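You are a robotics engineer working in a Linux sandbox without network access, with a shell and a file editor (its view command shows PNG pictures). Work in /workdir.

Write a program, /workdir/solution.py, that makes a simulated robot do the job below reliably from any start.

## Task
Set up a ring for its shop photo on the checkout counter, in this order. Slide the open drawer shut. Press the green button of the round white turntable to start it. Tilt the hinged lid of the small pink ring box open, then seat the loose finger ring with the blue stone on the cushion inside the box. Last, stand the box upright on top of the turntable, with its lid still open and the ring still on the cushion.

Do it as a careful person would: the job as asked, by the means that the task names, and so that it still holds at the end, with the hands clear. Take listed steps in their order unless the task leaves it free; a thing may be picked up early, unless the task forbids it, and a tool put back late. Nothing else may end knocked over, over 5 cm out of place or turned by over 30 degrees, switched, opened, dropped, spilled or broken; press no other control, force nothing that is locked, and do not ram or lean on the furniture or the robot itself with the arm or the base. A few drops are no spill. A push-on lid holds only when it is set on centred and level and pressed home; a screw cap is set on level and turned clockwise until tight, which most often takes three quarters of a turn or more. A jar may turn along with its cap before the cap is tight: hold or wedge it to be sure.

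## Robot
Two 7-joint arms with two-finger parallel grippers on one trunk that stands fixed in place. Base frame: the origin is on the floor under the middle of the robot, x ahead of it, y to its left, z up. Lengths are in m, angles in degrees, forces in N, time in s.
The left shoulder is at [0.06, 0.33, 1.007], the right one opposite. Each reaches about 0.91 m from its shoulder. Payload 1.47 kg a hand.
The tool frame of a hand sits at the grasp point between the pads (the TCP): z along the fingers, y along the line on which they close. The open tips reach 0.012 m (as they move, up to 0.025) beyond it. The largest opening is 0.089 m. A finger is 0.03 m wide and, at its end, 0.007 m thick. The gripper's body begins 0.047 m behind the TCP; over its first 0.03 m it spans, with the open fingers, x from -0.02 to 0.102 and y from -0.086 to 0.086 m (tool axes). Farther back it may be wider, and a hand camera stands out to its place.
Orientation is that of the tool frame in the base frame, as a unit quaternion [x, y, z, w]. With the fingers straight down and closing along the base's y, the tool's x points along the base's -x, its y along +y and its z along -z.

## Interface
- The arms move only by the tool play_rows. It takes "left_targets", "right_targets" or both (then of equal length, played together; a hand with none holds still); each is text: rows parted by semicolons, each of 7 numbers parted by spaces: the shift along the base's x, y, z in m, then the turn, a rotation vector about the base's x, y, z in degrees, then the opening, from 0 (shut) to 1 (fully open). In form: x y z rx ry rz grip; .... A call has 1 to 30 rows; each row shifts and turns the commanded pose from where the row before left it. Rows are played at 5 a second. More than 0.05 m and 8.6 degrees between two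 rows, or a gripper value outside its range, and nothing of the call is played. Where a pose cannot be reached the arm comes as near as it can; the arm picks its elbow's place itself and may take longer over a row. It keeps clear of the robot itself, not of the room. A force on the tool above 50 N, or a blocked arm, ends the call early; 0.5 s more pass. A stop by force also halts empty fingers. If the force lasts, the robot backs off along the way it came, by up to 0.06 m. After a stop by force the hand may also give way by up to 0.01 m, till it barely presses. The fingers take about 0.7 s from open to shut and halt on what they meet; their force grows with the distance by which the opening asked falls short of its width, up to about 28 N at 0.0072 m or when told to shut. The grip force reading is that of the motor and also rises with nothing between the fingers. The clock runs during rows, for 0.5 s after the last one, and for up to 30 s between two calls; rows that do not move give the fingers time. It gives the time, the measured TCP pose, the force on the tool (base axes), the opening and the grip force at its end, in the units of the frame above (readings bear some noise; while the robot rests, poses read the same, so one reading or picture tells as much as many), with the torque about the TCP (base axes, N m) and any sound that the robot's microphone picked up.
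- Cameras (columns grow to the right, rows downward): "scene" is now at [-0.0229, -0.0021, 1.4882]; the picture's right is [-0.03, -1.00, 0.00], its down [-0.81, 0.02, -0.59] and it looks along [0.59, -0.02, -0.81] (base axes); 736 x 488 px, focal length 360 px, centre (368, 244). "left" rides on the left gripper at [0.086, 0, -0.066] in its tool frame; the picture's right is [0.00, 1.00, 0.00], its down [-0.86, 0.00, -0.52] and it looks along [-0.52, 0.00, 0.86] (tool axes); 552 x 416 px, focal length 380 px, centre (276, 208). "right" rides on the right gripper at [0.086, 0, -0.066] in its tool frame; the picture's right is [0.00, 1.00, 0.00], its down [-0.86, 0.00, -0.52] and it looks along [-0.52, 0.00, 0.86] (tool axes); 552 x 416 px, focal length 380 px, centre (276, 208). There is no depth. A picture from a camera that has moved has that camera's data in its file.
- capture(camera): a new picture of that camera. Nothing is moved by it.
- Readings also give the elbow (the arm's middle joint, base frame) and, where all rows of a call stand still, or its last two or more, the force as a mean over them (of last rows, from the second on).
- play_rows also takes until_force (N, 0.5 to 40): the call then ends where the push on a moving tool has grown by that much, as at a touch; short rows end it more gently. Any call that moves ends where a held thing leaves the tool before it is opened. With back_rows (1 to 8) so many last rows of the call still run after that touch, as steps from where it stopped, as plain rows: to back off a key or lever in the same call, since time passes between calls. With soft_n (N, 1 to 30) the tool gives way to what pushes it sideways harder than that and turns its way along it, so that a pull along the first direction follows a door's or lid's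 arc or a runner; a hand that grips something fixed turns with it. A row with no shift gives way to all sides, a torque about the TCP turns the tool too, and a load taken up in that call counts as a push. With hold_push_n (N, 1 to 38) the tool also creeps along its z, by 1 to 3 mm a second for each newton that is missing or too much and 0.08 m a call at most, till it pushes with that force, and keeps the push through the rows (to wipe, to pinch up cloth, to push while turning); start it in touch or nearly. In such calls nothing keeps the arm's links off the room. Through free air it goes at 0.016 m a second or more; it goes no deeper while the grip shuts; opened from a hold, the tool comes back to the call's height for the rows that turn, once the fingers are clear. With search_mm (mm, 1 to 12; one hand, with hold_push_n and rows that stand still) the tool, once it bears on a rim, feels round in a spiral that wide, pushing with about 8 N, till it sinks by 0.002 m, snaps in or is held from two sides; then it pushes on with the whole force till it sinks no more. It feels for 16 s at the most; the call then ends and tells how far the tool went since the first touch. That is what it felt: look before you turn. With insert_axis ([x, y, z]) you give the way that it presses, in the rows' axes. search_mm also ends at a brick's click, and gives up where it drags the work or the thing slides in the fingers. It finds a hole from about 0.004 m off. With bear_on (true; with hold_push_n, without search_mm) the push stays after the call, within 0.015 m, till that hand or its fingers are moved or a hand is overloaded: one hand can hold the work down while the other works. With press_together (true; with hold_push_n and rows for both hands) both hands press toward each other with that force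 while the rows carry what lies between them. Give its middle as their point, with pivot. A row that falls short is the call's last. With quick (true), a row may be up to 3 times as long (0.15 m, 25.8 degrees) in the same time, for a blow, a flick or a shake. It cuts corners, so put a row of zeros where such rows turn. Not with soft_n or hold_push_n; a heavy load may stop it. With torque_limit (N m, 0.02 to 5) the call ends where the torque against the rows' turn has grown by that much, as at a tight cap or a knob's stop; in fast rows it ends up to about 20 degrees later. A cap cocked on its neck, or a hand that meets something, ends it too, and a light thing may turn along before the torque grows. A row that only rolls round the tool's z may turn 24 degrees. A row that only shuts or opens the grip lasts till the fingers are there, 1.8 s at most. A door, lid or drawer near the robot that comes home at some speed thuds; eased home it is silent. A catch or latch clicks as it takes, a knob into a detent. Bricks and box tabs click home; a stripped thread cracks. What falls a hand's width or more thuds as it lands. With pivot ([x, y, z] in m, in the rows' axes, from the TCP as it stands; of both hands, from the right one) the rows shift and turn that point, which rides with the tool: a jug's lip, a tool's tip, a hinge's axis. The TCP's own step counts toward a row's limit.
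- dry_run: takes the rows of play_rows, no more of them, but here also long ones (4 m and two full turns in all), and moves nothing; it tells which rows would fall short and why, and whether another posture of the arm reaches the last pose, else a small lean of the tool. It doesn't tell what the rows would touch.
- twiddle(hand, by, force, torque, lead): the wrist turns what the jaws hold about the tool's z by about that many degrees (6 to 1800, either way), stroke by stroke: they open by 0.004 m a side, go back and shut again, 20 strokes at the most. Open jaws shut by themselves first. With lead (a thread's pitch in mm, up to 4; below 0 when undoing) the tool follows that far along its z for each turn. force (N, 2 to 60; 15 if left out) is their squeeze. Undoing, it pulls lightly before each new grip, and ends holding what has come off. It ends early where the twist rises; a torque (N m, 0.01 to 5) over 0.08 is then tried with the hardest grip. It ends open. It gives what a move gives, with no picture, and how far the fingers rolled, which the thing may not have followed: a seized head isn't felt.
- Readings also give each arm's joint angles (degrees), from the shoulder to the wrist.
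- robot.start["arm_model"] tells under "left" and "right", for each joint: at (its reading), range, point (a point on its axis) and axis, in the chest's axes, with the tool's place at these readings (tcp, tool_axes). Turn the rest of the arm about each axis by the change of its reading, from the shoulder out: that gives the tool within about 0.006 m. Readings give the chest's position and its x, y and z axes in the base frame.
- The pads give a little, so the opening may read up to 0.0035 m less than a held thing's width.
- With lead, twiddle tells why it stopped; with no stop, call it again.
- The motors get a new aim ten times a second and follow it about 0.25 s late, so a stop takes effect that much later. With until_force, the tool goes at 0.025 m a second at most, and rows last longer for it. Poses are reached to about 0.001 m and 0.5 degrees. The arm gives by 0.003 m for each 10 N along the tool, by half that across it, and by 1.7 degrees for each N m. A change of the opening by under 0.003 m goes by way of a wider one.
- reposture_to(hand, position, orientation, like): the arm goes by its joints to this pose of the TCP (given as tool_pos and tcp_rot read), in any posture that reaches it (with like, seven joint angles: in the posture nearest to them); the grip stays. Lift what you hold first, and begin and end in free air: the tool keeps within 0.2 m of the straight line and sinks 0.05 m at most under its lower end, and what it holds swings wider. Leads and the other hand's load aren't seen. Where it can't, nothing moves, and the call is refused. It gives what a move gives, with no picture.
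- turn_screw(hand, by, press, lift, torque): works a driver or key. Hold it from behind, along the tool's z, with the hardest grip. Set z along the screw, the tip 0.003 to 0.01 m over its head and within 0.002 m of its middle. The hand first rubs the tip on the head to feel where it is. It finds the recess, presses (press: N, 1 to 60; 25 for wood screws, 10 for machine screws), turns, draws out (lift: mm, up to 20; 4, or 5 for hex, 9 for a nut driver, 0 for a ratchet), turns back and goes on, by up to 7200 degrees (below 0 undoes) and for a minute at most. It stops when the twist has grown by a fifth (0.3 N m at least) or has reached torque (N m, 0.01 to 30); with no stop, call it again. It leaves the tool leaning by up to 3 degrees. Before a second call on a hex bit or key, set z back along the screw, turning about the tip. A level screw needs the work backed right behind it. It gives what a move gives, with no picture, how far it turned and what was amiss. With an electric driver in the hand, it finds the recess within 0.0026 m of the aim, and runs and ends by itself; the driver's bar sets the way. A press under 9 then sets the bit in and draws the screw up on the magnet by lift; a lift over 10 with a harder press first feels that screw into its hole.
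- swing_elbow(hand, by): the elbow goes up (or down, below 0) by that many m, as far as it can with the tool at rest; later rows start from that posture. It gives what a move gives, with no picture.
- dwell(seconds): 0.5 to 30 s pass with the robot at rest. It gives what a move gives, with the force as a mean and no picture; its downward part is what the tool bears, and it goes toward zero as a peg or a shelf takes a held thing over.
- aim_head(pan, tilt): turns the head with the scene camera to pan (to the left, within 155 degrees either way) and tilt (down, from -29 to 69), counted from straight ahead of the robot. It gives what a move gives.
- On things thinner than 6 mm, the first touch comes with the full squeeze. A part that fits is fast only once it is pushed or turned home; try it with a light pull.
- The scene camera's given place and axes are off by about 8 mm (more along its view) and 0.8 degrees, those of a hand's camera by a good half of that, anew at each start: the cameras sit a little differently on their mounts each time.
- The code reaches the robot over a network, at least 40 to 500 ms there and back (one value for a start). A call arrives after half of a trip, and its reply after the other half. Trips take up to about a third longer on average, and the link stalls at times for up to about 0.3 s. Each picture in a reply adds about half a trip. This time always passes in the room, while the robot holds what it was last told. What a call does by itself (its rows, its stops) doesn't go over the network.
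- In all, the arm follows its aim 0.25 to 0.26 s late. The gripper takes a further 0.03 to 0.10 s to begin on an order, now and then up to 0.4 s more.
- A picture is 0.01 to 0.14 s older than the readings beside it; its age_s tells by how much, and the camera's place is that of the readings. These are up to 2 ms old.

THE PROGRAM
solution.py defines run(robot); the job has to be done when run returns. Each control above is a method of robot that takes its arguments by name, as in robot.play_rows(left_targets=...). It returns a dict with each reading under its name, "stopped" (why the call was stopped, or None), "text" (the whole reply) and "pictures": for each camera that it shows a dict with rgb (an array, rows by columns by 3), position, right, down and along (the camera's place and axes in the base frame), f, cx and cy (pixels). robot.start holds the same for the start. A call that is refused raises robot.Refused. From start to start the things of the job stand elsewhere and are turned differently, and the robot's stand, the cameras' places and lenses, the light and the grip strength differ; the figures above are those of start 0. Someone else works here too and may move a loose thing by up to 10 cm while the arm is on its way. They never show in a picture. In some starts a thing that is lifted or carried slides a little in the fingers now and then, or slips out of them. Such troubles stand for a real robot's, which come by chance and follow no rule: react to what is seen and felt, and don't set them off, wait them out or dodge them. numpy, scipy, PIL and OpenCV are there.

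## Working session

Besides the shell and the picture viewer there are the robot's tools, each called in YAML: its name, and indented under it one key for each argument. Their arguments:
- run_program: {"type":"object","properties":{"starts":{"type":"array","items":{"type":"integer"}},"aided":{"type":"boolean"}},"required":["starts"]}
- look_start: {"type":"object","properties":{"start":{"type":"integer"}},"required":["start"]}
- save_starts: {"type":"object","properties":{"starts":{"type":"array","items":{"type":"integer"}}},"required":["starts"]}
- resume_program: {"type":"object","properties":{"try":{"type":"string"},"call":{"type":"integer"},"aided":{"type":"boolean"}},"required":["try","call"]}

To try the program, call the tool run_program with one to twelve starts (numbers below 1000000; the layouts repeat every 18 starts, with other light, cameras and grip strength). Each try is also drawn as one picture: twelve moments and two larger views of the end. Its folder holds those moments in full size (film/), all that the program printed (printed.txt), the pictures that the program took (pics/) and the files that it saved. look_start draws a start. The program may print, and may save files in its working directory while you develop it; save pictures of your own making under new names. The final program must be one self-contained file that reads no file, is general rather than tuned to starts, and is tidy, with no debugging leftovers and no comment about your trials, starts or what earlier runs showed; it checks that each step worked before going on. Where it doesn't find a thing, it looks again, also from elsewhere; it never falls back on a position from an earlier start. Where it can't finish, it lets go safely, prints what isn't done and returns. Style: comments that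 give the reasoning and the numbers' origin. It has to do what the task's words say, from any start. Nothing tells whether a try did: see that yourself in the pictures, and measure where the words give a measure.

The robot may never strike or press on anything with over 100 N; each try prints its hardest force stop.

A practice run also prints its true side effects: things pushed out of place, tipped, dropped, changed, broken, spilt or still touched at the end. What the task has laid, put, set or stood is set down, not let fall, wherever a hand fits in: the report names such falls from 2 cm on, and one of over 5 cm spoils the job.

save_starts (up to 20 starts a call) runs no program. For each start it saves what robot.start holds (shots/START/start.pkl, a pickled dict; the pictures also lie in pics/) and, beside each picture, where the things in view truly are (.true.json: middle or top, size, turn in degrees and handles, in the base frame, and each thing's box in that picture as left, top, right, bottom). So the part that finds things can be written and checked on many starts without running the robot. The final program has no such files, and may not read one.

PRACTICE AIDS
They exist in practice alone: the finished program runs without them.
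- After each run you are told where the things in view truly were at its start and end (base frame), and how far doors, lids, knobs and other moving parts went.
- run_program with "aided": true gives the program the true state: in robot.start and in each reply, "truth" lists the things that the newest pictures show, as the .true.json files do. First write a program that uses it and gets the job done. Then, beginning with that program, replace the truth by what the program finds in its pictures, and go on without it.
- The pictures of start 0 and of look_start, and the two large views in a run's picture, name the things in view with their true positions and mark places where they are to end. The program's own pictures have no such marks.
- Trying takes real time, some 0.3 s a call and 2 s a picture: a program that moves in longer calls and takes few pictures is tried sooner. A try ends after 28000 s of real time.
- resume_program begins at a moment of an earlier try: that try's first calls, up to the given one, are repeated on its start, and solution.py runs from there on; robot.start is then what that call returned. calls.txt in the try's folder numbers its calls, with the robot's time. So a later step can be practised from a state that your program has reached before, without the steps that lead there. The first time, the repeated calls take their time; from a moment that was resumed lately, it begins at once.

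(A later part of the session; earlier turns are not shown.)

```bash
cd /workdir; python3 dev/brief.py runs/022_* | sed 's/| [0-9]*s shut_drawer //; s/ w0\.0[45][0-9]*//g; s/[0-9]*s //g' | cut -c1-640; for s in 213 219 211; do echo $s; sed -n '/<< look_at_button/,/>> plate_turns/p' runs/022_start$s/log.txt | cut -c1-170; done
```

```text
## runs/022_start208
| look_at_button B(0.475,0.051,f26,l0) | move_box touch-1 B(0.478,0.048,f30,l0) | swing_lid 5 5 4 cushion-True 5 4 5 0 B(0.487,0.051,f29,l59) | swing_lid 6 5 4 5 4 1 B(0.493,0.054,f29,l94) | R(0.512,-0.150) g90,0 touch+0 w0.021 touch+0 B(0.493,0.055,f29,l94+R) | stand_box w0.018 touch+0
## runs/022_start209
| look_at_button B(0.564,-0.131,f20,l0) | move_box w0.0 B(0.560,-0.046,f12,l0) | move_box touch+0 B(0.563,-0.020,f27,l0) | swing_lid 6 5 4 cushion-False 7 2 B(0.566,-0.019,f27,l0) | move_box touch+15 B(0.561,-0.017,f27,l0) | swing_lid 5 5 4 cushion-True 5 5 4 2 B(0.568,-0.014,f28,l58) | swing_lid 4 4 4 5 4 1 B(0.573,-0.009,f29,l93) | R(0.636,-0.102) g15,0 touch+0 w0.0215 touch-0 B(0.573,-0.010,f29,l93+R) | stand_box w0.0181 touch+4
## runs/022_start210
| look_at_button B(0.534,-0.053,f56,l0) | move_box touch+0 B(0.514,0.171,f31,l0) | swing_lid 4 4 5 5 6 6 1 B(0.518,0.173,f32,l56) | swing_lid 4 4 5 3 7 0 B(0.523,0.176,f32,l95) | R(0.531,0.058) g45,0 touch+0 w0.0212 touch-0 B(0.524,0.177,f32,l95+R) | stand_box w0.0182 touch+1
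## runs/022_start211
| look_at_button B(0.494,0.127,f124,l0) | move_box touch+14 B(0.462,0.081,f29,l0) | swing_lid 7 6 4 cushion-False 8 2 B(0.463,0.081,f29,l0) | move_box touch+16 B(0.462,0.084,f31,l0) | swing_lid 5 6 6 cushion-True 7 7 9 2 B(0.471,0.090,f30,l58) | swing_lid 4 4 4 6 4 2 B(0.477,0.091,f31,l94) | R(0.611,-0.129) g105,0 touch+0 w0.026 touch-0 B(0.477,0.092,f31,l94+R) | stand_box w0.0178 touch+1
## runs/022_start212
| look_at_button B(0.402,0.096,f35,l0) | move_box touch+0 B(0.413,0.099,f32,l0) | swing_lid 7 5 3 cushion-False 5 1 B(0.414,0.100,f31,l0) | move_box touch-0 B(0.414,0.099,f32,l0) | swing_lid 5 6 5 cushion-True 6 5 5 2 B(0.421,0.105,f32,l58) | swing_lid 5 4 5 4 5 0 B(0.428,0.109,f32,l94) | R(0.544,-0.092) g75,0 touch+0 w0.022 touch+1 B(0.427,0.108,f32,l94+R) | stand_box w0.0182 touch-0
## runs/022_start213
| look_at_button B(0.586,-0.034,f33,l0) | move_box touch+0 B(0.512,0.050,f31,l0) | swing_lid 5 5 3 cushion-True 5 5 4 2 B(0.519,0.054,f30,l58) | swing_lid 6 4 5 5 5 1 B(0.524,0.056,f30,l94) | R(0.453,-0.048) g105,0 touch+0 w0.0216 touch-1 B(0.525,0.057,f30,l94+R) | stand_box w0.0183 touch+4
## runs/022_start214
| look_at_button B(0.575,0.099,f102,l0) | move_box touch-0 | look_at_button B(0.478,-0.068,f30,l0) | move_box touch+0 B(0.477,-0.077,f30,l0) | swing_lid 6 5 3 cushion-False 7 2 B(0.478,-0.077,f30,l0) | move_box touch+0 B(0.477,-0.075,f30,l0) | swing_lid 7 5 5 cushion-True 4 6 5 1 B(0.484,-0.070,f30,l59) | swing_lid 6 5 4 6 5 2 B(0.490,-0.067,f30,l95) | R(0.494,0.041) g90,0 touch+0 w0.0218 touch-0 B(0.490,-0.066,f30,l95+R) | stand_box w0.0179 touch-1
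## runs/022_start215
| look_at_button B(0.525,0.100,f105,l0) | move_box w0.0002 B(0.558,0.019,f101,l0) | move_box touch-0 B(0.528,-0.001,f25,l0) | swing_lid 5 6 5 cushion-True 5 3 3 1 B(0.534,0.001,f26,l56) | swing_lid 5 5 5 5 4 2 B(0.541,0.004,f26,l94) | R(0.494,-0.155) g0,0 touch+0 w0.0217 touch+1 B(0.541,0.004,f26,l94+R) | stand_box w0.0184 touch+6
## runs/022_start216
| look_at_button B(0.483,0.044,f123,l0) | move_box touch+0 B(0.513,0.019,f29,l0) | swing_lid 5 5 3 cushion-False 7 0 B(0.514,0.019,f29,l0) | move_box touch-0 B(0.513,0.018,f28,l0) | swing_lid 5 4 5 cushion-True 5 5 5 2 B(0.519,0.021,f28,l58) | swing_lid 4 4 4 5 5 1 B(0.525,0.025,f28,l94) | R(0.672,-0.125) g90,0 touch+0 w0.0217 touch+0 B(0.525,0.025,f28,l94+R) | stand_box w0.0184 touch-1
## runs/022_start217
| look_at_button B(0.358,0.138,f12,l0) | move_box touch-0 B(0.413,0.121,f35,l0) | swing_lid 5 7 5 cushion-True 4 6 5 0 B(0.419,0.125,f34,l59) | swing_lid 10 5 5 4 6 1 B(0.424,0.129,f34,l95) | R(0.606,-0.082) g90,0 touch+0 w0.0261 touch+0 B(0.424,0.129,f34,l94+R) | stand_box w0.0177 touch+6
## runs/022_start218
| look_at_button B(0.433,-0.016,f1,l0) | move_box touch-0 B(0.428,-0.020,f32,l0) | swing_lid 5 6 5 cushion-True 4 5 5 2 B(0.436,-0.017,f32,l58) | swing_lid 3 3 5 5 6 4 B(0.440,-0.011,f32,l94) | R(0.730,-0.096) g45,15 touch+0 w0.0211 touch-1 B(0.440,-0.011,f32,l94+R) | stand_box w0.0182 touch+1
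## runs/022_start219
| look_at_button B(0.493,-0.121,f29,l0) | move_box touch-1 B(0.478,-0.080,f30,l0) | swing_lid 5 5 5 cushion-True 5 4 6 1 B(0.483,-0.075,f29,l57) | swing_lid 6 3 5 3 5 2 B(0.490,-0.072,f28,l93) | R(0.529,0.152) g0,10 touch+0 w0.0217 touch-0 B(0.490,-0.072,f28,l93+R) | stand_box w0.018 touch+1
213
<< look_at_button  = None
   60.9 [0.6242, 0.0984, 0.9795] h0 t25 err [-1.5, -0.9, -0.5] F [0.9, -0.8, -0.3] w 0.0 [49, 34, -10, 76, -13, 52, 47]  
   62.8 [0.626, 0.098, 0.9358] h0 t25 err [0.3, -1.3, -0.8] F [-0.4, -0.2, 1.4] w 0.0 [50, 36, -13, 79, -12, 46, 48]  
   66.1 [0.6252, 0.0986, 0.8968] h0 t25 err [-0.5, -0.7, 0.2] F [-0.07, -0.39, 0.19] w 0.0 [51, 39, -13, 82, -13, 42, 49]  
   69.1 [0.643, 0.0994, 0.8972] h0 t25 err [-7.7, 0.0, 0.6] F [0.5, 0.1, -0.9] w 0.0 [49, 42, -12, 77, -12, 43, 48] stopped in row 12 (right hand): the force on the tool 
   70.6 [0.6248, 0.0994, 0.8969] h0 t25 err [-0.9, 0.1, 0.3] F [0.1, -0.1, 0.6] w 0.0 [51, 39, -13, 82, -13, 42, 50]  
   72.9 [0.6255, 0.0998, 0.9806] h0 t25 err [-0.2, 0.5, 0.6] F [-0.2, 0.0, 0.8] w 0.0 [50, 35, -12, 74, -12, 53, 46]  
>> plate_turns ()
219
<< look_at_button  = None
   56.2 [0.5757, 0.0498, 0.9804] h0 t25 err [0.0, 0.4, 0.4] F [-0.2, -0.6, 0.4] w 0.0001 [47, 20, -8, 97, -19, 46, 51]  
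   58.0 [0.5755, 0.0496, 0.9373] h0 t25 err [-0.2, 0.2, 0.7] F [0.3, -0.6, 1.3] w 0.0001 [47, 22, -8, 101, -20, 40, 54]  
   61.1 [0.5748, 0.0487, 0.8971] h0 t25 err [-0.9, -0.7, 0.5] F [-0.33, -0.08, -0.21] w 0.0001 [47, 25, -9, 103, -22, 35, 56]  
   64.0 [0.5929, 0.0496, 0.897] h0 t25 err [-7.8, 0.1, 0.4] F [-1.4, -0.8, 0.2] w 0.0001 [46, 27, -8, 99, -20, 35, 54] stopped in row 12 (right hand): the force on the to
   65.4 [0.5768, 0.0489, 0.8966] h0 t25 err [1.1, -0.5, -0.0] F [0.5, 0.8, -0.1] w 0.0001 [47, 25, -9, 103, -22, 35, 56]  
   67.5 [0.5772, 0.0484, 0.9804] h0 t25 err [1.5, -1.0, 0.4] F [-0.4, -0.1, -0.2] w 0.0001 [47, 20, -7, 97, -19, 46, 51]  
>> plate_turns ()
211
<< look_at_button  = None
   59.9 [0.575, 0.0507, 0.9796] h0 t25 err [-0.9, 1.4, -0.4] F [-0.1, -0.5, 0.5] w 0.0 [49, 19, -10, 97, -18, 45, 51]  
   61.7 [0.576, 0.0494, 0.9369] h0 t25 err [0.1, 0.1, 0.3] F [-0.2, 0.0, -0.1] w 0.0 [49, 22, -10, 101, -19, 39, 53]  
   64.8 [0.5752, 0.0502, 0.8982] h0 t25 err [-0.7, 0.9, 1.6] F [0.06, 0.15, 0.08] w 0.0 [49, 25, -10, 103, -20, 34, 55]  
   68.0 [0.5955, 0.0521, 0.8966] h1 t25 err [-5.4, 2.6, -0.0] F [-1.1, 0.9, -0.2] w 0.0 [47, 28, -10, 99, -19, 35, 53] stopped in row 13 (right hand): the force on the to
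   69.4 [0.5764, 0.0466, 0.8982] h1 t25 err [0.5, -2.7, 1.6] F [0.5, -0.3, 0.4] w 0.0 [49, 25, -11, 103, -21, 35, 55]  
   71.6 [0.5775, 0.0478, 0.9813] h1 t25 err [1.6, -1.5, 1.3] F [-0.8, 0.1, 0.4] w 0.0 [48, 20, -9, 97, -18, 46, 51]  
>> plate_turns ()
```

```bash
cd /workdir && ls && wc -l dev/final.py && sed -n 1,380p dev/final.py
```

```text
dev
pics
runs
shots
solution.py
start0
1081 dev/final.py
"""Set up a ring for its shop photo.

Shut the drawer, start the turntable, open the ring box, seat the ring and stand the box on the
turntable. The head camera gives the rough layout; the right hand's camera measures each thing just
before it is touched. The right arm does the work while the left one stays out of the way.

Lengths are in m, angles in degrees, forces in N. A heading is an angle about the base's z, from x.
"""
from collections import namedtuple
from contextlib import suppress

import cv2
import numpy as np
from scipy.ndimage import map_coordinates
from scipy.optimize import least_squares, minimize
from scipy.spatial.transform import Rotation

UP = np.array([0.0, 0.0, 1.0])

# Heights and sizes of the shop's things, as measured on them. The cameras give no depth, so these
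# turn pixels into places; where each thing stands is always taken from the pictures.
COUNTER = 0.86
SLAB = 0.03              # thickness of the counter top
OVERHANG = 0.018         # of the counter top, over the shut drawer's front
DRAWER_RIM = 0.82
PLATE_TOP = 0.91
PLATE_RADIUS = 0.098
BUTTON_HEIGHT = 0.88
BOX_WIDTH = 0.050        # along the hinge
BOX_DEPTH = 0.052
BASE_HEIGHT = 0.022      # the cushion is flush with the top of the base
HINGE_HEIGHT = 0.023
LID_HEIGHT = 0.0184
BOX_ROUNDING = 0.0058
LID_STOP = 95
RING_RADIUS = 0.010      # to the middle of the band
RING_MIDDLE = 0.004      # height at which the band shows when the ring lies flat

# The robot, from its description and its arm model.
FULL = 0.0888                                  # the largest opening
FINGER = 0.015                                 # half a finger's width
CAMERA = np.array([0.086, 0.0, -0.066])        # in the tool frame
CAMERA_TILT = 31                               # the tool's tilt at which the camera looks straight down
SHOULDERS = {"left": np.array([0.06, 0.33, 1.007]), "right": np.array([0.06, -0.33, 1.007])}

# With the TCP this high the fingertips clear the open lid (0.935) and the rubber stamp (0.938).
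TRAVEL = 0.98
# Camera heights over the counter. From WIDE the fingers clear everything on it; CLOSE gives 0.5 mm a pixel.
WIDE, CLOSE = 0.30, 0.235
# Parked here the hands are off the counter and out of the head camera's view of the work.
PARKED = {"left": ([0.25, 0.50, 1.15], -60), "right": ([0.25, -0.42, 1.15], 90)}

Ring = namedtuple("Ring", "centre stone")


class Trouble(Exception):
    """A step of the job cannot be finished."""


# ---------------------------------------------------------------------------------------- geometry

def wrap(angle):
    return (angle + 180) % 360 - 180


def level(heading):
    """The level unit vector with this heading."""
    heading = np.radians(heading)
    return np.stack([np.cos(heading), np.sin(heading), np.zeros_like(heading)], axis=-1)


def heading_of(vector):
    return np.degrees(np.arctan2(vector[1], vector[0]))


def at(point, z):
    return np.array([point[0], point[1], z])


def apart(points, point):
    """Distance as seen from above."""
    return np.linalg.norm((np.asarray(points) - point)[..., :2], axis=-1)


def grid(xs, ys, z):
    x, y = np.meshgrid(xs, ys, indexing="ij")
    return np.stack([x, y, np.full_like(x, z)], axis=-1)


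def patch(centre, half, step):
    """A level square of points round a centre."""
    offsets = step * np.arange(-round(half / step), round(half / step) + 1)
    return grid(centre[0] + offsets, centre[1] + offsets, centre[2])


def radii(half, step):
    return np.linalg.norm(patch(np.zeros(3), half, step), axis=-1)


def tool_axes(heading, tilt):
    """The tool frame with level jaws, its camera side toward heading and the fingers tilted that way from straight down."""
    ahead, sine, cosine = level(heading), np.sin(np.radians(tilt)), np.cos(np.radians(tilt))
    x, z = cosine * ahead + sine * UP, sine * ahead - cosine * UP
    return np.column_stack([x, np.cross(z, x), z])


def tip_reach(opening):
    """How far the fingertips lie beyond the TCP: they swing on 0.055 m links, from 0.012 m open to 0.025 m shut."""
    return np.sqrt(0.055 ** 2 - (opening / 2 - 0.009) ** 2) - 0.030


def tcp_for(tip, heading, tilt, opening, across=0.0):
    """The TCP that puts the fingertips' end, at the tool's x = across, on a point."""
    return tip - tool_axes(heading, tilt) @ [across, 0, tip_reach(opening)]


def finger_points(opening, side, margin=0.0):
    """Points on a finger (tool frame), which thickens from 0.007 m at its end to the body's span 0.06 m higher up."""
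    profile = [(-margin, -margin), (0.007 + margin, -margin), (0.014 + margin, 0.025), (0.028, 0.04), (0.042, 0.06), (-margin, 0.04)]
    return np.array([(x, side * (opening / 2 + out), tip_reach(opening) - back)
                     for x in (-FINGER - margin, 0, FINGER + margin) for out, back in profile])


def hand_points(tcp, heading, tilt, opening):
    """Points on both fingers and under the camera: the parts of the hand that come near things."""
    camera = [(x, y, -0.047) for x in (0.05, 0.075, 0.102) for y in (-0.025, 0.025)]
    points = np.concatenate([finger_points(opening, -1), finger_points(opening, 1), camera])
    return tcp + points @ tool_axes(heading, tilt).T


class Box:
    """The ring box: the middle of its underside, the heading of the side opposite the hinge, the lid's angle."""

    def __init__(self, centre, front, lid):
        self.centre, self.front, self.lid = centre, front, lid
        self.ahead, self.side = level(front), level(front + 90)
        self.hinge = centre - self.ahead * BOX_DEPTH / 2 + UP * HINGE_HEIGHT
        self.cushion = centre + UP * BASE_HEIGHT

    def lid_axes(self, lid):
        """From the hinge toward the lid's free edge, and from its rim toward its top."""
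        sine, cosine = np.sin(np.radians(lid)), np.cos(np.radians(lid))
        return np.array([self.ahead * cosine + UP * sine, UP * cosine - self.ahead * sine])

    def corners(self, inset=0.0):
        lid = [(along, up) for along in (inset, BOX_DEPTH - inset) for up in (inset, LID_HEIGHT - inset)]
        base = [(along, up - HINGE_HEIGHT) for along in (inset, BOX_DEPTH - inset) for up in (inset, BASE_HEIGHT - inset)]
        outline = self.hinge + np.concatenate([lid @ self.lid_axes(self.lid), base @ self.lid_axes(0)])
        across = self.side * (BOX_WIDTH / 2 - inset)
        return np.concatenate([outline + across, outline - across])

    def distance(self, points):
        """About how far points lie outside the box; below zero inside it."""
        offset = points - self.hinge
        beside = np.abs(offset @ self.side) - BOX_WIDTH / 2
        base = np.maximum(np.abs(offset @ self.ahead - BOX_DEPTH / 2) - BOX_DEPTH / 2, offset @ UP)
        half = np.array([BOX_DEPTH, LID_HEIGHT]) / 2
        lid = (np.abs(offset @ self.lid_axes(self.lid).T - half) - half).max(axis=-1)
        return np.maximum(beside, np.minimum(base, lid))


# ------------------------------------------------------------------------------------------ seeing

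class View:
    """A picture with its camera. Colours are log ratios, which exposure and shadow hardly change."""

    def __init__(self, picture):
        self.axes = np.array([picture["right"], picture["down"], picture["along"]], float)
        self.position = np.array(picture["position"], float)
        self.focal = picture["f"]
        self.centre = np.array([picture["cx"], picture["cy"]]) - 0.5
        self.rgb = cv2.GaussianBlur(np.asarray(picture["rgb"], np.float32), (0, 0), 0.8)
        logs = np.log(self.rgb + 30)      # the offset keeps the grain of dark parts out of the ratios
        self.light = logs.mean(axis=2)
        self.red = logs[..., 0] - logs[..., 1]
        self.blue = logs[..., 2] - logs[..., 1]
        self.white = self.light - 2 * np.abs(self.red)
        # Wood, its glare and grey things all lie near blue = -0.75 red; the box lies about 0.3 above that line.
        self.pink = self.blue + 0.75 * self.red
        self.pink -= np.median(self.pink)
        # Where an outline may be cut off: at the picture's border, and at whatever is covered later.
        self.covered = np.pad(np.zeros(np.subtract(self.pink.shape, 4), np.uint8), 2, constant_values=1)

    def project(self, points):
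        local = (points - self.position) @ self.axes.T
        return local[..., :2] / np.maximum(local[..., 2:], 1e-3) * self.focal + self.centre

    def cast(self, pixel, z):
        """Where a pixel's ray meets the height z."""
        ray = np.append((pixel - self.centre) / self.focal, 1) @ self.axes
        return self.position + ray * (z - self.position[2]) / ray[2]

    def sample(self, image, points, outside=0.0):
        pixels = self.project(points)
        return map_coordinates(image, [pixels[..., 1], pixels[..., 0]], order=1, cval=outside)

    def pixel_size(self, z):
        return (self.position[2] - z) / self.focal

    def paint(self, mask, solid):
        """Set the pixels that a convex solid covers."""
        cv2.fillConvexPoly(mask, cv2.convexHull(self.project(solid).round().astype(np.int32)), 1)


def mean_over(image, kernel):
    return cv2.filter2D(image.astype(np.float32), -1, (kernel / kernel.sum()).astype(np.float32))


def morph(image, operation, rows, columns):
    return cv2.morphologyEx(image.astype(np.uint8), operation, np.ones((rows, columns), np.uint8))


def peak(score):
    return np.unravel_index(score.argmax(), score.shape)


def blobs(mask, least):
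    """The (column, row) pixels of each connected part of at least that area."""
    count, labels, stats, _ = cv2.connectedComponentsWithStats(mask.astype(np.uint8))
    return [np.argwhere(labels == k)[:, ::-1] for k in range(1, count) if stats[k, cv2.CC_STAT_AREA] >= least]


def find_mount_error(view, tcp, rotation, opening):
    """How far the hand camera sits from its given place (camera axes), from where it sees the black fingertips.

    Returns the shift and the contrast across the fitted outline.
    """
    # Edges of a fingertip, measured on the gripper (tool frame, y from the pad), and the way out of the finger.
    edges = [((0.016, 0.0053, 0.0100), (0.016, 0.0025, 0.0100), 8, (0, 0, 1)),
             ((0.016, 0.0063, 0.0080), (0.016, 0.0063, -0.0040), 14, (0, 1, 0)),
             ((0.011, -0.0004, 0.0113), (-0.010, -0.0004, 0.0113), 14, (0, -1, 0)),
             ((-0.0135, -0.0004, 0.0073), (-0.0135, -0.0004, -0.0027), 8, (0, -1, 0))]
    points = np.concatenate([np.linspace(start, end, count) for start, end, count, _ in edges]) + [0, opening / 2, 0]
    outward = np.concatenate([np.tile(way, (count, 1)) for _, _, count, way in edges])
    points, outward = (np.concatenate([half, half * [1, -1, 1]]) @ rotation.T for half in (points, outward))

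    def contrast(shifts, image, reach):
        seen = tcp + points - (shifts @ view.axes)[..., None, :]
        return np.tanh(view.sample(image, seen + reach * outward) - view.sample(image, seen - reach * outward)).mean(axis=-1)

    # Three times the stated error of the mount, which is larger along the view.
    across, along = np.arange(-0.012, 0.0121, 0.001), np.arange(-0.021, 0.0211, 0.003)
    shifts = np.stack(np.meshgrid(across, across, along), axis=-1).reshape(-1, 3)
    start = shifts[contrast(shifts, cv2.GaussianBlur(view.light, (0, 0), 2), 0.001).argmax()]
    fit = minimize(lambda shift: -contrast(shift, view.light, 0.0004), start, method="Nelder-Mead",
                   options=dict(initial_simplex=np.vstack([start, start + 0.001 * np.eye(3)]), xatol=2e-5))
    return fit.x, -fit.fun


def find_counter_edge(view):
    """The x of the counter's front edge: the step from the pale cabinet to dark red wood."""
    xs = np.arange(0.2, 0.8, 0.002)
    woody = view.sample(3 * view.red - view.light, grid(xs, np.arange(-0.45, 0.5, 0.01), COUNTER - SLAB), np.nan)
    step = np.convolve(np.median(np.nan_to_num(woody[10:] - woody[:-10]), axis=1), np.ones(9) / 9, "same")
    return xs[5 + step.argmax()] if step.max() > 0.4 else None


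def find_open_drawer(view, edge):
    """The middle of the open drawer's front, from the yellow pine that shows before the counter; None if none shows."""
    xs, ys = edge - np.arange(0.025, 0.36, 0.003), np.arange(-0.6, 0.6, 0.003)
    blue = view.sample(view.blue, grid(xs, ys, DRAWER_RIM), np.nan)
    pine = morph(blue < np.nanpercentile(blue[:5], 70) - 0.12, cv2.MORPH_OPEN, 3, 3)
    across = np.nonzero(pine[:5].any(axis=0))[0]
    if len(across) < 12:
        return None
    depth = np.argmin(pine[:, across[0]:across[-1]].sum(axis=1) >= 4)
    return np.array([xs[depth] - 0.018, (ys[across[0]] + ys[across[-1]]) / 2, DRAWER_RIM])     # the front is 0.018 m thick


def find_button(view, turntable):
    """The green spot on the turntable's rim. The green keys of other devices lie much farther from it."""
    green = np.minimum(-view.red, -view.blue) > 0.13
    spots = [view.cast(pixels.mean(axis=0), BUTTON_HEIGHT) for pixels in sorted(blobs(green, 3), key=len, reverse=True)]
    return next((spot for spot in spots if abs(apart(spot, turntable) - PLATE_RADIUS) < 0.035), None)


def spot_turntable(view, edge):
    """Roughly where the turntable and its button are: the best white disc that has a green spot on its rim."""
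    plan = grid(np.arange(edge, edge + 0.7, 0.005), np.arange(-0.7, 0.7, 0.005), PLATE_TOP)
    white, r = view.sample(view.white, plan, np.median(view.white)), radii(0.15, 0.005)
    all_white = cv2.erode(cv2.blur(white, (5, 5)), (r < 0.075).astype(np.uint8))
    disc = all_white + mean_over(white, r < 0.1) - 2 * mean_over(white, (r > 0.105) & (r < 0.15))
    while disc.max() > 1.0:       # half of what white on this dark wood gives
        centre = plan[peak(disc)]
        button = find_button(view, centre)
        if button is not None:
            return centre, button
        disc[apart(plan, centre) < 0.1] = 0
    return None


def find_turntable(view, near):
    """The middle of the plate, from its rim in a picture from above."""
    plan, r = patch(at(near, PLATE_TOP), 0.2, 0.001), radii(0.105, 0.001) - PLATE_RADIUS
    white = view.sample(view.white, plan, np.median(view.white))
    rim = mean_over(white, (r > -0.005) & (r < 0)) - mean_over(white, (r > 0) & (r < 0.005))
    rim[apart(plan, near) > 0.095] = 0
    return plan[peak(rim)] if rim.max() > 0.4 else None


def find_tick(view, turntable):
    """The heading of the black mark near the plate's rim."""
    headings = np.arange(360.0)
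    light = view.sample(view.light, turntable + level(headings) * np.linspace(0.080, 0.090, 6)[:, None, None]).mean(axis=0)
    dark = np.minimum(np.roll(light, 7), np.roll(light, -7)) - light
    return headings[dark.argmax()] if dark.max() > 0.06 else None


def fit_box(view, pixels, floor):
    """The upright box whose outline fits these pixels best, and the mean misfit in mm.

    Each tangent to the pixels spans a plane with the camera, and the box has to touch that plane.
    Where the outline is cut off, the box may reach beyond it.
    """
    ways = level(np.arange(0, 360, 7.5))[:, :2]
    extents = (pixels - view.centre) @ ways.T
    columns, rows = pixels[extents.argmax(axis=0)].T
    cut = view.covered[rows, columns] > 0
    if cut.mean() > 0.6:
        return None, np.inf
    normals = np.column_stack([ways, -(extents.max(axis=0) + 0.3) / view.focal]) @ view.axes
    normals /= np.linalg.norm(normals, axis=1, keepdims=True)

    def model(x, y, front, lid=0.0):
        return Box(np.array([x, y, floor]), front, lid)

    def misfit(pose):
        beyond = 1000 * (((model(*pose).corners(BOX_ROUNDING) - view.position) @ normals.T).max(axis=0) + BOX_ROUNDING)
        return np.where(cut & (beyond > 0), 0.02 * beyond, beyond)

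    x, y, _ = view.cast(pixels.mean(axis=0), floor + 0.03)
    guesses = [(x, y, front) for front in range(0, 180, 45)]
    guesses += [(x, y, front, lid) for front in range(0, 360, 60) for lid in (45, LID_STOP)]
    fits = [least_squares(misfit, guess, x_scale=[0.001, 0.001, 2, 2][:len(guess)], loss="soft_l1", f_scale=0.5, max_nfev=25)
            for guess in guesses]
    # A lid fitted as barely open only soaks up noise: such a box counts as shut.
    best = min((fit for fit in fits if len(fit.x) == 3 or 12 < fit.x[3] < LID_STOP + 12), key=lambda fit: np.abs(fit.fun).mean())
    return model(*best.x), np.abs(best.fun).sum() / np.count_nonzero(~cut)


def find_box(view, floor=COUNTER):
    """The ring box standing at the height floor. Other pink or red things don't have its size and shape."""
    pixel = view.pixel_size(floor)
    least, gap = (0.014 / pixel) ** 2, int(0.008 / pixel) + 1
    pink = np.zeros(view.pink.shape, bool)
    for columns, rows in (pixels.T for pixels in blobs(morph(view.pink > 0.17, cv2.MORPH_OPEN, 3, 3), least)):
        # Its reflection in the varnish is paler than the box, and the red ink pad is stronger.
        pink[rows, columns] = 0.21 < np.median(view.pink[rows, columns]) < 0.5
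    groups = blobs(morph(pink, cv2.MORPH_DILATE, gap, gap), least)            # an open lid can show apart from the base
    fits = [fit_box(view, group[pink[group[:, 1], group[:, 0]]], floor) for group in groups]
    box, misfit = min(fits, key=lambda fit: fit[1], default=(None, np.inf))
    return box if misfit < 0.5 + 600 * pixel else None


def follow_box(view, box):
    """The open box, found again near where it was by its white cushion in the pink rim; the lid may be hidden."""
    plan, offsets = patch(box.cushion, 0.045, 0.0005), patch(np.zeros(3), 0.035, 0.0005)
    square = np.maximum(np.abs(offsets @ box.ahead), np.abs(offsets @ box.side))
    colour = view.sample(view.pink + view.red, plan)
    score = mean_over(colour, (square > 0.0205) & (square < 0.024)) - mean_over(colour, (square > 0.016) & (square < 0.0195))
    score[apart(plan, box.centre) > 0.02] = 0
    return Box(at(plan[peak(score)], box.centre[2]), box.front, box.lid) if score.max() > 0.3 else None


def cushion_shows(view, box):
    """With the lid held ajar, whether a strip of cushion shows between the pink of lid and base."""
    along, across = np.arange(0.030, BOX_DEPTH, 0.001), np.linspace(-0.012, 0.012, 25)
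    plan = box.hinge + along[:, None, None] * box.ahead + across[:, None] * box.side
    colour = np.median(view.sample(view.pink + view.red, plan), axis=1)
    # The first 5 mm lie behind the lid and give its colour. A shut box's dark seam covers 3 mm at most.
    return np.count_nonzero(colour < 0.87 * colour[:5].mean()) >= 5


def find_ring(view, near, half, possible=None):
    """The ring lying flat within half of a point: a thin, dark and golden circle on plain ground."""
    step = 0.001 if half > 0.06 else 0.0005
    plan = patch(near + UP * RING_MIDDLE, half + 0.021, step)
    light, blue = (view.sample(image, plan, np.nan) for image in (view.light, view.blue))
    # A black-hat keeps what is darker than its surroundings and thinner than 0.01 m, and so drops glare and shadow.
    disc = (radii(0.005, step) < 0.0051).astype(np.uint8)
```

```bash
cd /workdir && sed -n 380,740p dev/final.py
```

```text
    disc = (radii(0.005, step) < 0.0051).astype(np.uint8)
    dark, gold = (cv2.morphologyEx(np.nan_to_num(image), cv2.MORPH_BLACKHAT, disc) for image in (light + blue, blue))
    band = np.minimum(dark + 2 * gold, 0.8)
    offsets = patch(np.zeros(3), 0.021, step)
    r, sector = np.linalg.norm(offsets, axis=-1), np.arctan2(offsets[..., 1], offsets[..., 0]) // (np.pi / 4) % 8
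    circle = np.exp(-((r - RING_RADIUS) / 0.0015) ** 2)
    # The weaker sectors count, so that a mere arc fails; the weakest may hold a highlight.
    score = np.sort([mean_over(band, circle * (sector == k)) for k in range(8)], axis=0)[1:6].mean(axis=0)
    score -= mean_over(band, (r > 0.016) & (r < 0.021)) + mean_over(band, r < 0.005) / 2
    score *= (mean_over(np.isfinite(light), r < 0.013) > 0.99) & (mean_over(gold, circle) > 0.05) & (apart(plan, near) < half)
    if possible:
        score *= possible(plan)
    if score.max() < 0.28:      # a ring scores about 0.5; wood grain and the edges of other things stay under 0.25
        return None
    centre, headings = plan[peak(score)], np.arange(0.0, 360, 5)
    stone = view.sample(view.blue - view.red, centre + level(headings) * np.linspace(0.012, 0.015, 4)[:, None, None])
    return Ring(centre - UP * RING_MIDDLE, headings[stone.mean(axis=0).argmax()])


def bare_wood(view, edge):
    """The pixels that show the bare counter. Glare is missed, but it lies elsewhere in the next picture."""
    warm = np.log((view.rgb[..., 0] + 6) / (view.rgb[..., 1] + 6))        # a small offset, so shadows stay wood
    counter = view.sample(warm, grid(np.arange(edge, edge + 0.5, 0.01), np.arange(-0.7, 0.7, 0.01), COUNTER), np.nan)
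    return (warm > 0.45 * np.nanpercentile(counter, 75)) & (view.pink > -0.09) & (view.pink < 0.15)


class Space:
    """Where the hand may go. A point is free if some picture shows bare counter behind it."""

    MARGIN = 0.012      # more room than this is as good as any

    def __init__(self, edge, turntable):
        self.edge, self.turntable, self.views = edge, turntable, []

    def add(self, view, box=None, doubt=0.0):
        """Take in a picture whose camera may be off by doubt."""
        band = int(0.006 / view.pixel_size(COUNTER)) | 1
        free = morph(bare_wood(view, self.edge), cv2.MORPH_CLOSE, band, band)
        # The turntable, the box and the thin ring are known by their shapes, so they needn't block what is above them.
        rim = self.turntable + level(np.arange(0.0, 360, 10)) * (PLATE_RADIUS + 0.012)
        view.paint(free, np.concatenate([rim, rim - UP * (PLATE_TOP - COUNTER)]))
        if box:
            view.paint(free, box.corners(-0.004))
        free[view.covered > 0] = 0
        self.views.append((view, cv2.distanceTransform(free, cv2.DIST_L2, 3), doubt))

    def crowding(self, points, box=None, ring=None):
        """A cost that grows by 1 for each point that touches something, and by less for each that comes near."""
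        room = np.where(points[:, 0] < self.edge + 0.02, self.MARGIN, 0.0)
        for view, distance, doubt in self.views:
            depth = (points - view.position) @ view.axes[2]
            room = np.maximum(room, view.sample(distance, points) * depth / view.focal - doubt)
        room = np.minimum(room, np.maximum(apart(points, self.turntable) - PLATE_RADIUS - 0.006, points[:, 2] - PLATE_TOP))
        if box:
            room = np.minimum(room, box.distance(points))
        if ring:
            room = np.minimum(room, np.maximum(apart(points, ring.centre) - 0.015, points[:, 2] - ring.centre[2] - 0.006))
        return np.sum((1 - np.clip(room / self.MARGIN, 0, 1)) ** 2)


# ------------------------------------------------------------------------------------------ moving

class Hand:
    """One arm, with its jaws always level. Rows are relative, so the commanded pose is tracked here."""

    def __init__(self, robot, name, readings):
        self.robot, self.name, self.readings = robot, name, readings
        self.opening = FULL
        self.mount_error, self.mount_contrast = np.zeros(3), 0.0
        # The last joint tells which way round the wrist is wound, which the quaternion doesn't.
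        roll = self.read("joint angles")[6]
        self.heading = self.bearing(self.read("tool_pos")) + (roll if name == "left" else -roll)
        self.take_measured_pose()

    def read(self, key):
        return np.array(self.readings[f"{self.name}_{key}"])

    def take_measured_pose(self):
        self.position, self.rotation = self.read("tool_pos"), Rotation.from_quat(self.read("tcp_rot")).as_matrix()
        self.heading += wrap(heading_of(self.rotation[:, 1]) + 90 - self.heading)
        self.tilt = np.degrees(np.arctan2(self.rotation[2, 0], -self.rotation[2, 2]))

    def bearing(self, position):
        return heading_of(position - SHOULDERS[self.name])

    def reaches(self, position, heading, tilt):
        """Whether the wrist, 0.247 m behind the TCP and set off by 0.076 m, is 0.03 m inside its reach and clear of its roll's stop."""
        fingers = tool_axes(heading, tilt)[:, 2]
        wrist = position - 0.247 * fingers - SHOULDERS[self.name]
        stretch = np.hypot(np.linalg.norm(np.cross(wrist, fingers)) - 0.076, wrist @ fingers)
        return stretch < 0.618 and abs(wrap(heading - self.bearing(position))) < 155

    def play(self, poses, **options):
        """Go through (position, heading, tilt) poses, five a second. Returns why the arm stopped, or None."""
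        for first in range(0, len(poses), 30):
            rows = []
            for position, heading, tilt in poses[first:first + 30]:
                rotation = tool_axes(heading, tilt)
                turn = Rotation.from_matrix(rotation @ self.rotation.T).as_rotvec(degrees=True)
                rows.append(" ".join(f"{value:.5f}" for value in (*(position - self.position), *turn, self.opening / FULL)))
                self.position, self.rotation, self.heading, self.tilt = position, rotation, heading, tilt
            self.readings = self.robot.play_rows(**{f"{self.name}_targets": "; ".join(rows)}, **options)
            if self.readings["stopped"]:
                self.take_measured_pose()
                return self.readings["stopped"]
        if np.linalg.norm(self.read("tool_pos") - self.position) > 0.012:
            self.take_measured_pose()
            return "fell short"
        return None

    def move(self, position, heading=None, tilt=None, speed=0.2, rest=1, **options):
        """A straight move that eases in and out, then rest rows for the arm to catch up with its aim."""
        position = np.asarray(position, float)
        bearing = self.bearing(position)
        # The wrist's roll is in mid range when the heading equals the bearing, so never turn through the opposite one.
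        turn = 0 if heading is None else bearing + wrap(heading - bearing) - self.heading
        lean = 0 if tilt is None else tilt - self.tilt
        shift = position - self.position
        count = int(np.ceil(5 * max(np.linalg.norm(shift) / speed, np.hypot(turn, lean) / 36))) + 2     # 7.2 of the 8.6 degrees a row
        pace = np.minimum(np.minimum(np.arange(1, count + 1), np.arange(count, 0, -1)), 3)
        poses = [(self.position + part * shift, self.heading + part * turn, self.tilt + part * lean)
                 for part in np.cumsum(pace) / pace.sum()]
        return self.play(poses + poses[-1:] * rest, **options)

    def rise(self, z=TRAVEL):
        return self.move(at(self.position, z), speed=0.1) if self.position[2] < z - 0.005 else None

    def travel(self, position, heading, tilt, rest=1):
        """Up, then across over the low things to a pose at or above the travel height."""
        stopped = self.rise() or self.move(at(position, max(position[2], TRAVEL)), heading, tilt, rest=rest)
        self.take_measured_pose()       # in free air, so the next move makes up for any error
        return stopped

    def lift_elbow(self):
        """Turns of the hand make the elbow drift sideways and in the end down; put it back on top, the tool staying."""
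        joints = self.read("joint angles").tolist()
        if abs(joints[2]) > 20:
            joints[0], joints[2], joints[4] = self.bearing(self.position), 0, 0
            with suppress(self.robot.Refused):
                self.readings = self.robot.reposture_to(hand=self.name, position=self.position.tolist(), like=joints,
                                                        orientation=Rotation.from_matrix(self.rotation).as_quat().tolist())

    def feel_down(self, z, force, speed=0.025):
        """Sink to the height z, but no farther than a touch. Returns whether it ended early."""
        return bool(self.move(at(self.position, z), speed=speed, rest=2, until_force=force))

    def grip(self, opening):
        self.opening = opening
        self.readings = self.robot.play_rows(**{f"{self.name}_targets": f"0 0 0 0 0 0 {opening / FULL:.4f}"})
        return self.read("width")

    def mean_force(self):
        self.readings = self.robot.dwell(seconds=0.6)
        return self.read("mean force")

    def look(self):
        """A picture from the hand camera, whose place is calibrated on the open fingers until they have shown clearly."""
        view = View(self.robot.capture(camera=self.name)["pictures"][self.name])
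        tcp, rotation, width = self.read("tool_pos"), Rotation.from_quat(self.read("tcp_rot")).as_matrix(), self.read("width")
        if self.mount_contrast < 0.55 and self.opening == FULL:
            error, contrast = find_mount_error(view, tcp, rotation, width)
            if contrast > self.mount_contrast:
                self.mount_error, self.mount_contrast = error, contrast
        view.position += self.mount_error @ view.axes
        for side in (-1, 1):
            view.paint(view.covered, tcp + finger_points(width, side, margin=0.002) @ rotation.T)
        return view

    def look_down_on(self, target, height):
        """Look straight down on a point from that height over the counter, or from as near as the arm reaches."""
        heading = self.bearing(target)
        position = at(target, COUNTER + height) - tool_axes(heading, CAMERA_TILT) @ CAMERA
        while not self.reaches(position, heading, CAMERA_TILT):
            position -= level(heading) * 0.01
        self.travel(position, heading, CAMERA_TILT, rest=3)
        self.lift_elbow()
        return self.look()

    def park(self):
        self.travel(*PARKED[self.name], 0)


# ----------------------------------------------------------------------------------------- the job

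class Job:
    STEPS = ["shut the drawer", "start the turntable", "open the lid", "seat the ring", "stand the box on the turntable"]

    def __init__(self, robot):
        self.robot = robot
        self.hand = Hand(robot, "right", robot.start)
        self.steps_done = 0
        self.edge = self.drawer = self.button = self.space = self.overview = None
        self.box = self.ring = None       # as last seen
        self.front = None                 # where the shut box is believed to open
        self.sides_tried = 0              # on which it didn't open
        self.barred = []                  # ring grasps on which a finger met something
        self.ring_laid = False            # a ring that only fell into the box has yet to be seated

    def do(self):
        Hand(self.robot, "left", self.robot.start).park()
        self.hand.park()
        self.survey()
        self.shut_drawer()
        self.steps_done = 1
        self.map_counter()
        self.start_turntable()
        self.steps_done = 2
        self.set_up_box()
        self.hand.park()

    # -- finding things

    def head_view(self):
        return View(self.robot.capture(camera="scene")["pictures"]["scene"])

    def survey(self):
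        """Find the counter, the turntable and the drawer with the head camera, turning the head until all show."""
        for pan, tilt in ((0, 50), (20, 45), (-20, 45), (0, 60), (0, 35)):
            self.robot.aim_head(pan=pan, tilt=tilt)
            view = self.head_view()
            edge = find_counter_edge(view)
            found = None if edge is None else spot_turntable(view, edge)
            if found:
                self.overview, self.space, self.button = view, Space(edge, found[0]), found[1]
                self.edge, self.drawer = edge, find_open_drawer(view, edge)
                if self.drawer is not None:
                    return
        raise Trouble("the open drawer wasn't found" if self.space else "the turntable wasn't found")

    def on_counter(self, points):
        """Where a loose ring can lie: on the counter, off the turntable and outside the box."""
        possible = (points[..., 0] > self.space.edge) & (apart(points, self.space.turntable) > PLATE_RADIUS)
        return possible & (self.box.distance(points) > 0) if self.box else possible

    def inspect(self, target, height=WIDE):
        """Look down on a place and note the free room there. Returns the picture and the box and loose ring in it."""
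        view = self.hand.look_down_on(target, height)
        box = find_box(view)
        self.box = box or self.box
        ring = find_ring(view, view.cast(view.centre, COUNTER), 0.85 * height, self.on_counter)
        self.ring = ring or self.ring
        self.space.add(view, box)
        return view, box, ring

    def places(self, near):
        """Where to look for a thing: first at near, then outward over the counter in steps of half a picture."""
        turntable = self.space.turntable
        lattice = grid(self.space.edge + np.array([0.11, 0.33]), turntable[1] + np.arange(-0.45, 0.3, 0.18), COUNTER)
        return [near] + sorted(lattice.reshape(-1, 3), key=lambda place: apart(place, near))

    def measure_turntable(self):
        """Find the plate's middle from straight above. Returns the picture."""
        for offset in ((0, 0, 0), (0, 0.08, 0), (0, -0.08, 0), (-0.08, 0, 0), (0.08, 0, 0)):
            target = self.space.turntable + offset
            for _ in range(2):
                view = self.hand.look_down_on(target, WIDE + 0.03)
                centre = find_turntable(view, target)
                if centre is None:
                    break
                if apart(centre, target) < 0.02:      # from farther aside the white flank would blur the rim
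                    self.space.turntable = centre
                    return view
                target = centre
        raise Trouble("the hand camera doesn't find the turntable")

    def map_counter(self):
        """Measure the turntable and look over the counter in front of it, where the box will be opened."""
        rough = self.space.turntable
        self.hand.opening = FULL
        view = self.measure_turntable()
        self.space.add(view)
        # The turntable ties the head camera's picture to the better calibrated hand camera.
        correction = self.space.turntable - rough
        self.overview.position += correction
        self.button += correction
        self.box = find_box(self.overview)
        self.space.add(self.overview, self.box, doubt=0.006)
        for side in (0.1, -0.12):
            self.inspect(np.array([self.space.edge + 0.12, self.space.turntable[1] + side, COUNTER]))

    def look_at_box(self):
        """Measure the box from close above, searching for it if it has moved. Returns it and the ring on its cushion."""
        near = self.box.centre if self.box else at(self.space.turntable - [0.2, 0, 0], COUNTER)
        self.hand.opening = FULL
        for index, place in enumerate([near] + self.places(near)):
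            close = index == 0 and self.box is not None
            view, box, _ = self.inspect(place, CLOSE if close else WIDE)
            if box and not (close and apart(box.centre, place) < 0.03):
                view, box, _ = self.inspect(box.centre, CLOSE)
            if box:
                return box, find_ring(view, box.cushion, 0.03) if box.lid > 45 else None
        raise Trouble("the ring box isn't to be seen upright on the counter")

    def look_at_ring(self):
        near = self.ring.centre if self.ring else at(self.space.turntable, COUNTER)
        self.hand.opening = FULL
        for place in self.places(near):
            _, _, ring = self.inspect(place)
            if ring and apart(ring.centre, place) > 0.06:
                _, _, ring = self.inspect(ring.centre)
            if ring:
                return ring
        raise Trouble("the ring isn't to be seen on the counter")

    # -- the drawer and the button

    def shut_drawer(self):
        """Push the drawer home with the shut fingertips, beside its handle, which is 0.12 m wide."""
        hand = self.hand
        hand.opening = 0
        for attempt in range(3):
            # The head camera can be 0.03 m off, so come down well before the front, and by touch.
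            tip = np.array([self.drawer[0] - 0.045 - 0.02 * attempt, self.drawer[1] - 0.11, DRAWER_RIM - 0.035])
            start = tcp_for(tip, 180, -10, 0)
            hand.travel(start, 180, -10)
            hand.move(start + UP * 0.055, speed=0.12)
            if hand.feel_down(start[2], 5):
                continue
            # The hand leans back as it goes, so that its body stays off the overhanging top. It eases the drawer
            # home; 15 N is well over the runners' drag.
            lean = at([max(self.edge - 0.04, tip[0] + 0.02), tip[1]], tip[2])
            home = hand.move(tcp_for(lean, 180, -35, 0), 180, -35, speed=0.025, until_force=15)
            home = home or hand.move(hand.position + [0.11, 0, 0], speed=0.025, until_force=15)
            face = (hand.position + hand.rotation @ [-FINGER, 0, tip_reach(0)])[0]
            hand.move(hand.position - [0.05, 0, 0])
            hand.move(at(hand.position, 1.03), 180, 0)
            still_open = find_open_drawer(self.head_view(), self.edge)
            if home and still_open is None and face > self.edge - 0.025:
                self.space.edge = face - OVERHANG
                return
            if still_open is not None:
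                self.drawer[0] = still_open[0]
        raise Trouble("the drawer doesn't shut")

    def plate_turns(self):
        """Whether the plate's mark moves between two pictures about a second apart."""
        for _ in range(3):
            before = find_tick(self.measure_turntable(), self.space.turntable)
            self.hand.mean_force()
            after = find_tick(self.hand.look(), self.space.turntable)
            if before is not None and after is not None:
                return abs(wrap(after - before)) > 5
        raise Trouble("the mark on the turntable can't be made out")

    def look_at_button(self):
        outward = heading_of(self.button - self.space.turntable)
        for aside in (0, 25, -25):
            view, _, _ = self.inspect(self.space.turntable + level(outward + aside) * (PLATE_RADIUS + 0.06), CLOSE + 0.02)
            button = find_button(view, self.space.turntable)
            if button is not None:
                self.button = button
                return
        raise Trouble("the green button wasn't found")

    def start_turntable(self):
        """Press the button with the leading corner of the shut fingertips; never while the plate already turns."""
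        hand, tilt = self.hand, 25        # the lean keeps the fingers above the tips off the plate's rim
        for force in (6, 6, 9, 12):       # the button needs only a few N, and much more would shove the turntable
            self.look_at_button()
            heading = heading_of(self.space.turntable - self.button)
            start = tcp_for(self.button - level(heading) * 0.017 + UP * 0.001, heading, tilt, 0, FINGER)
```

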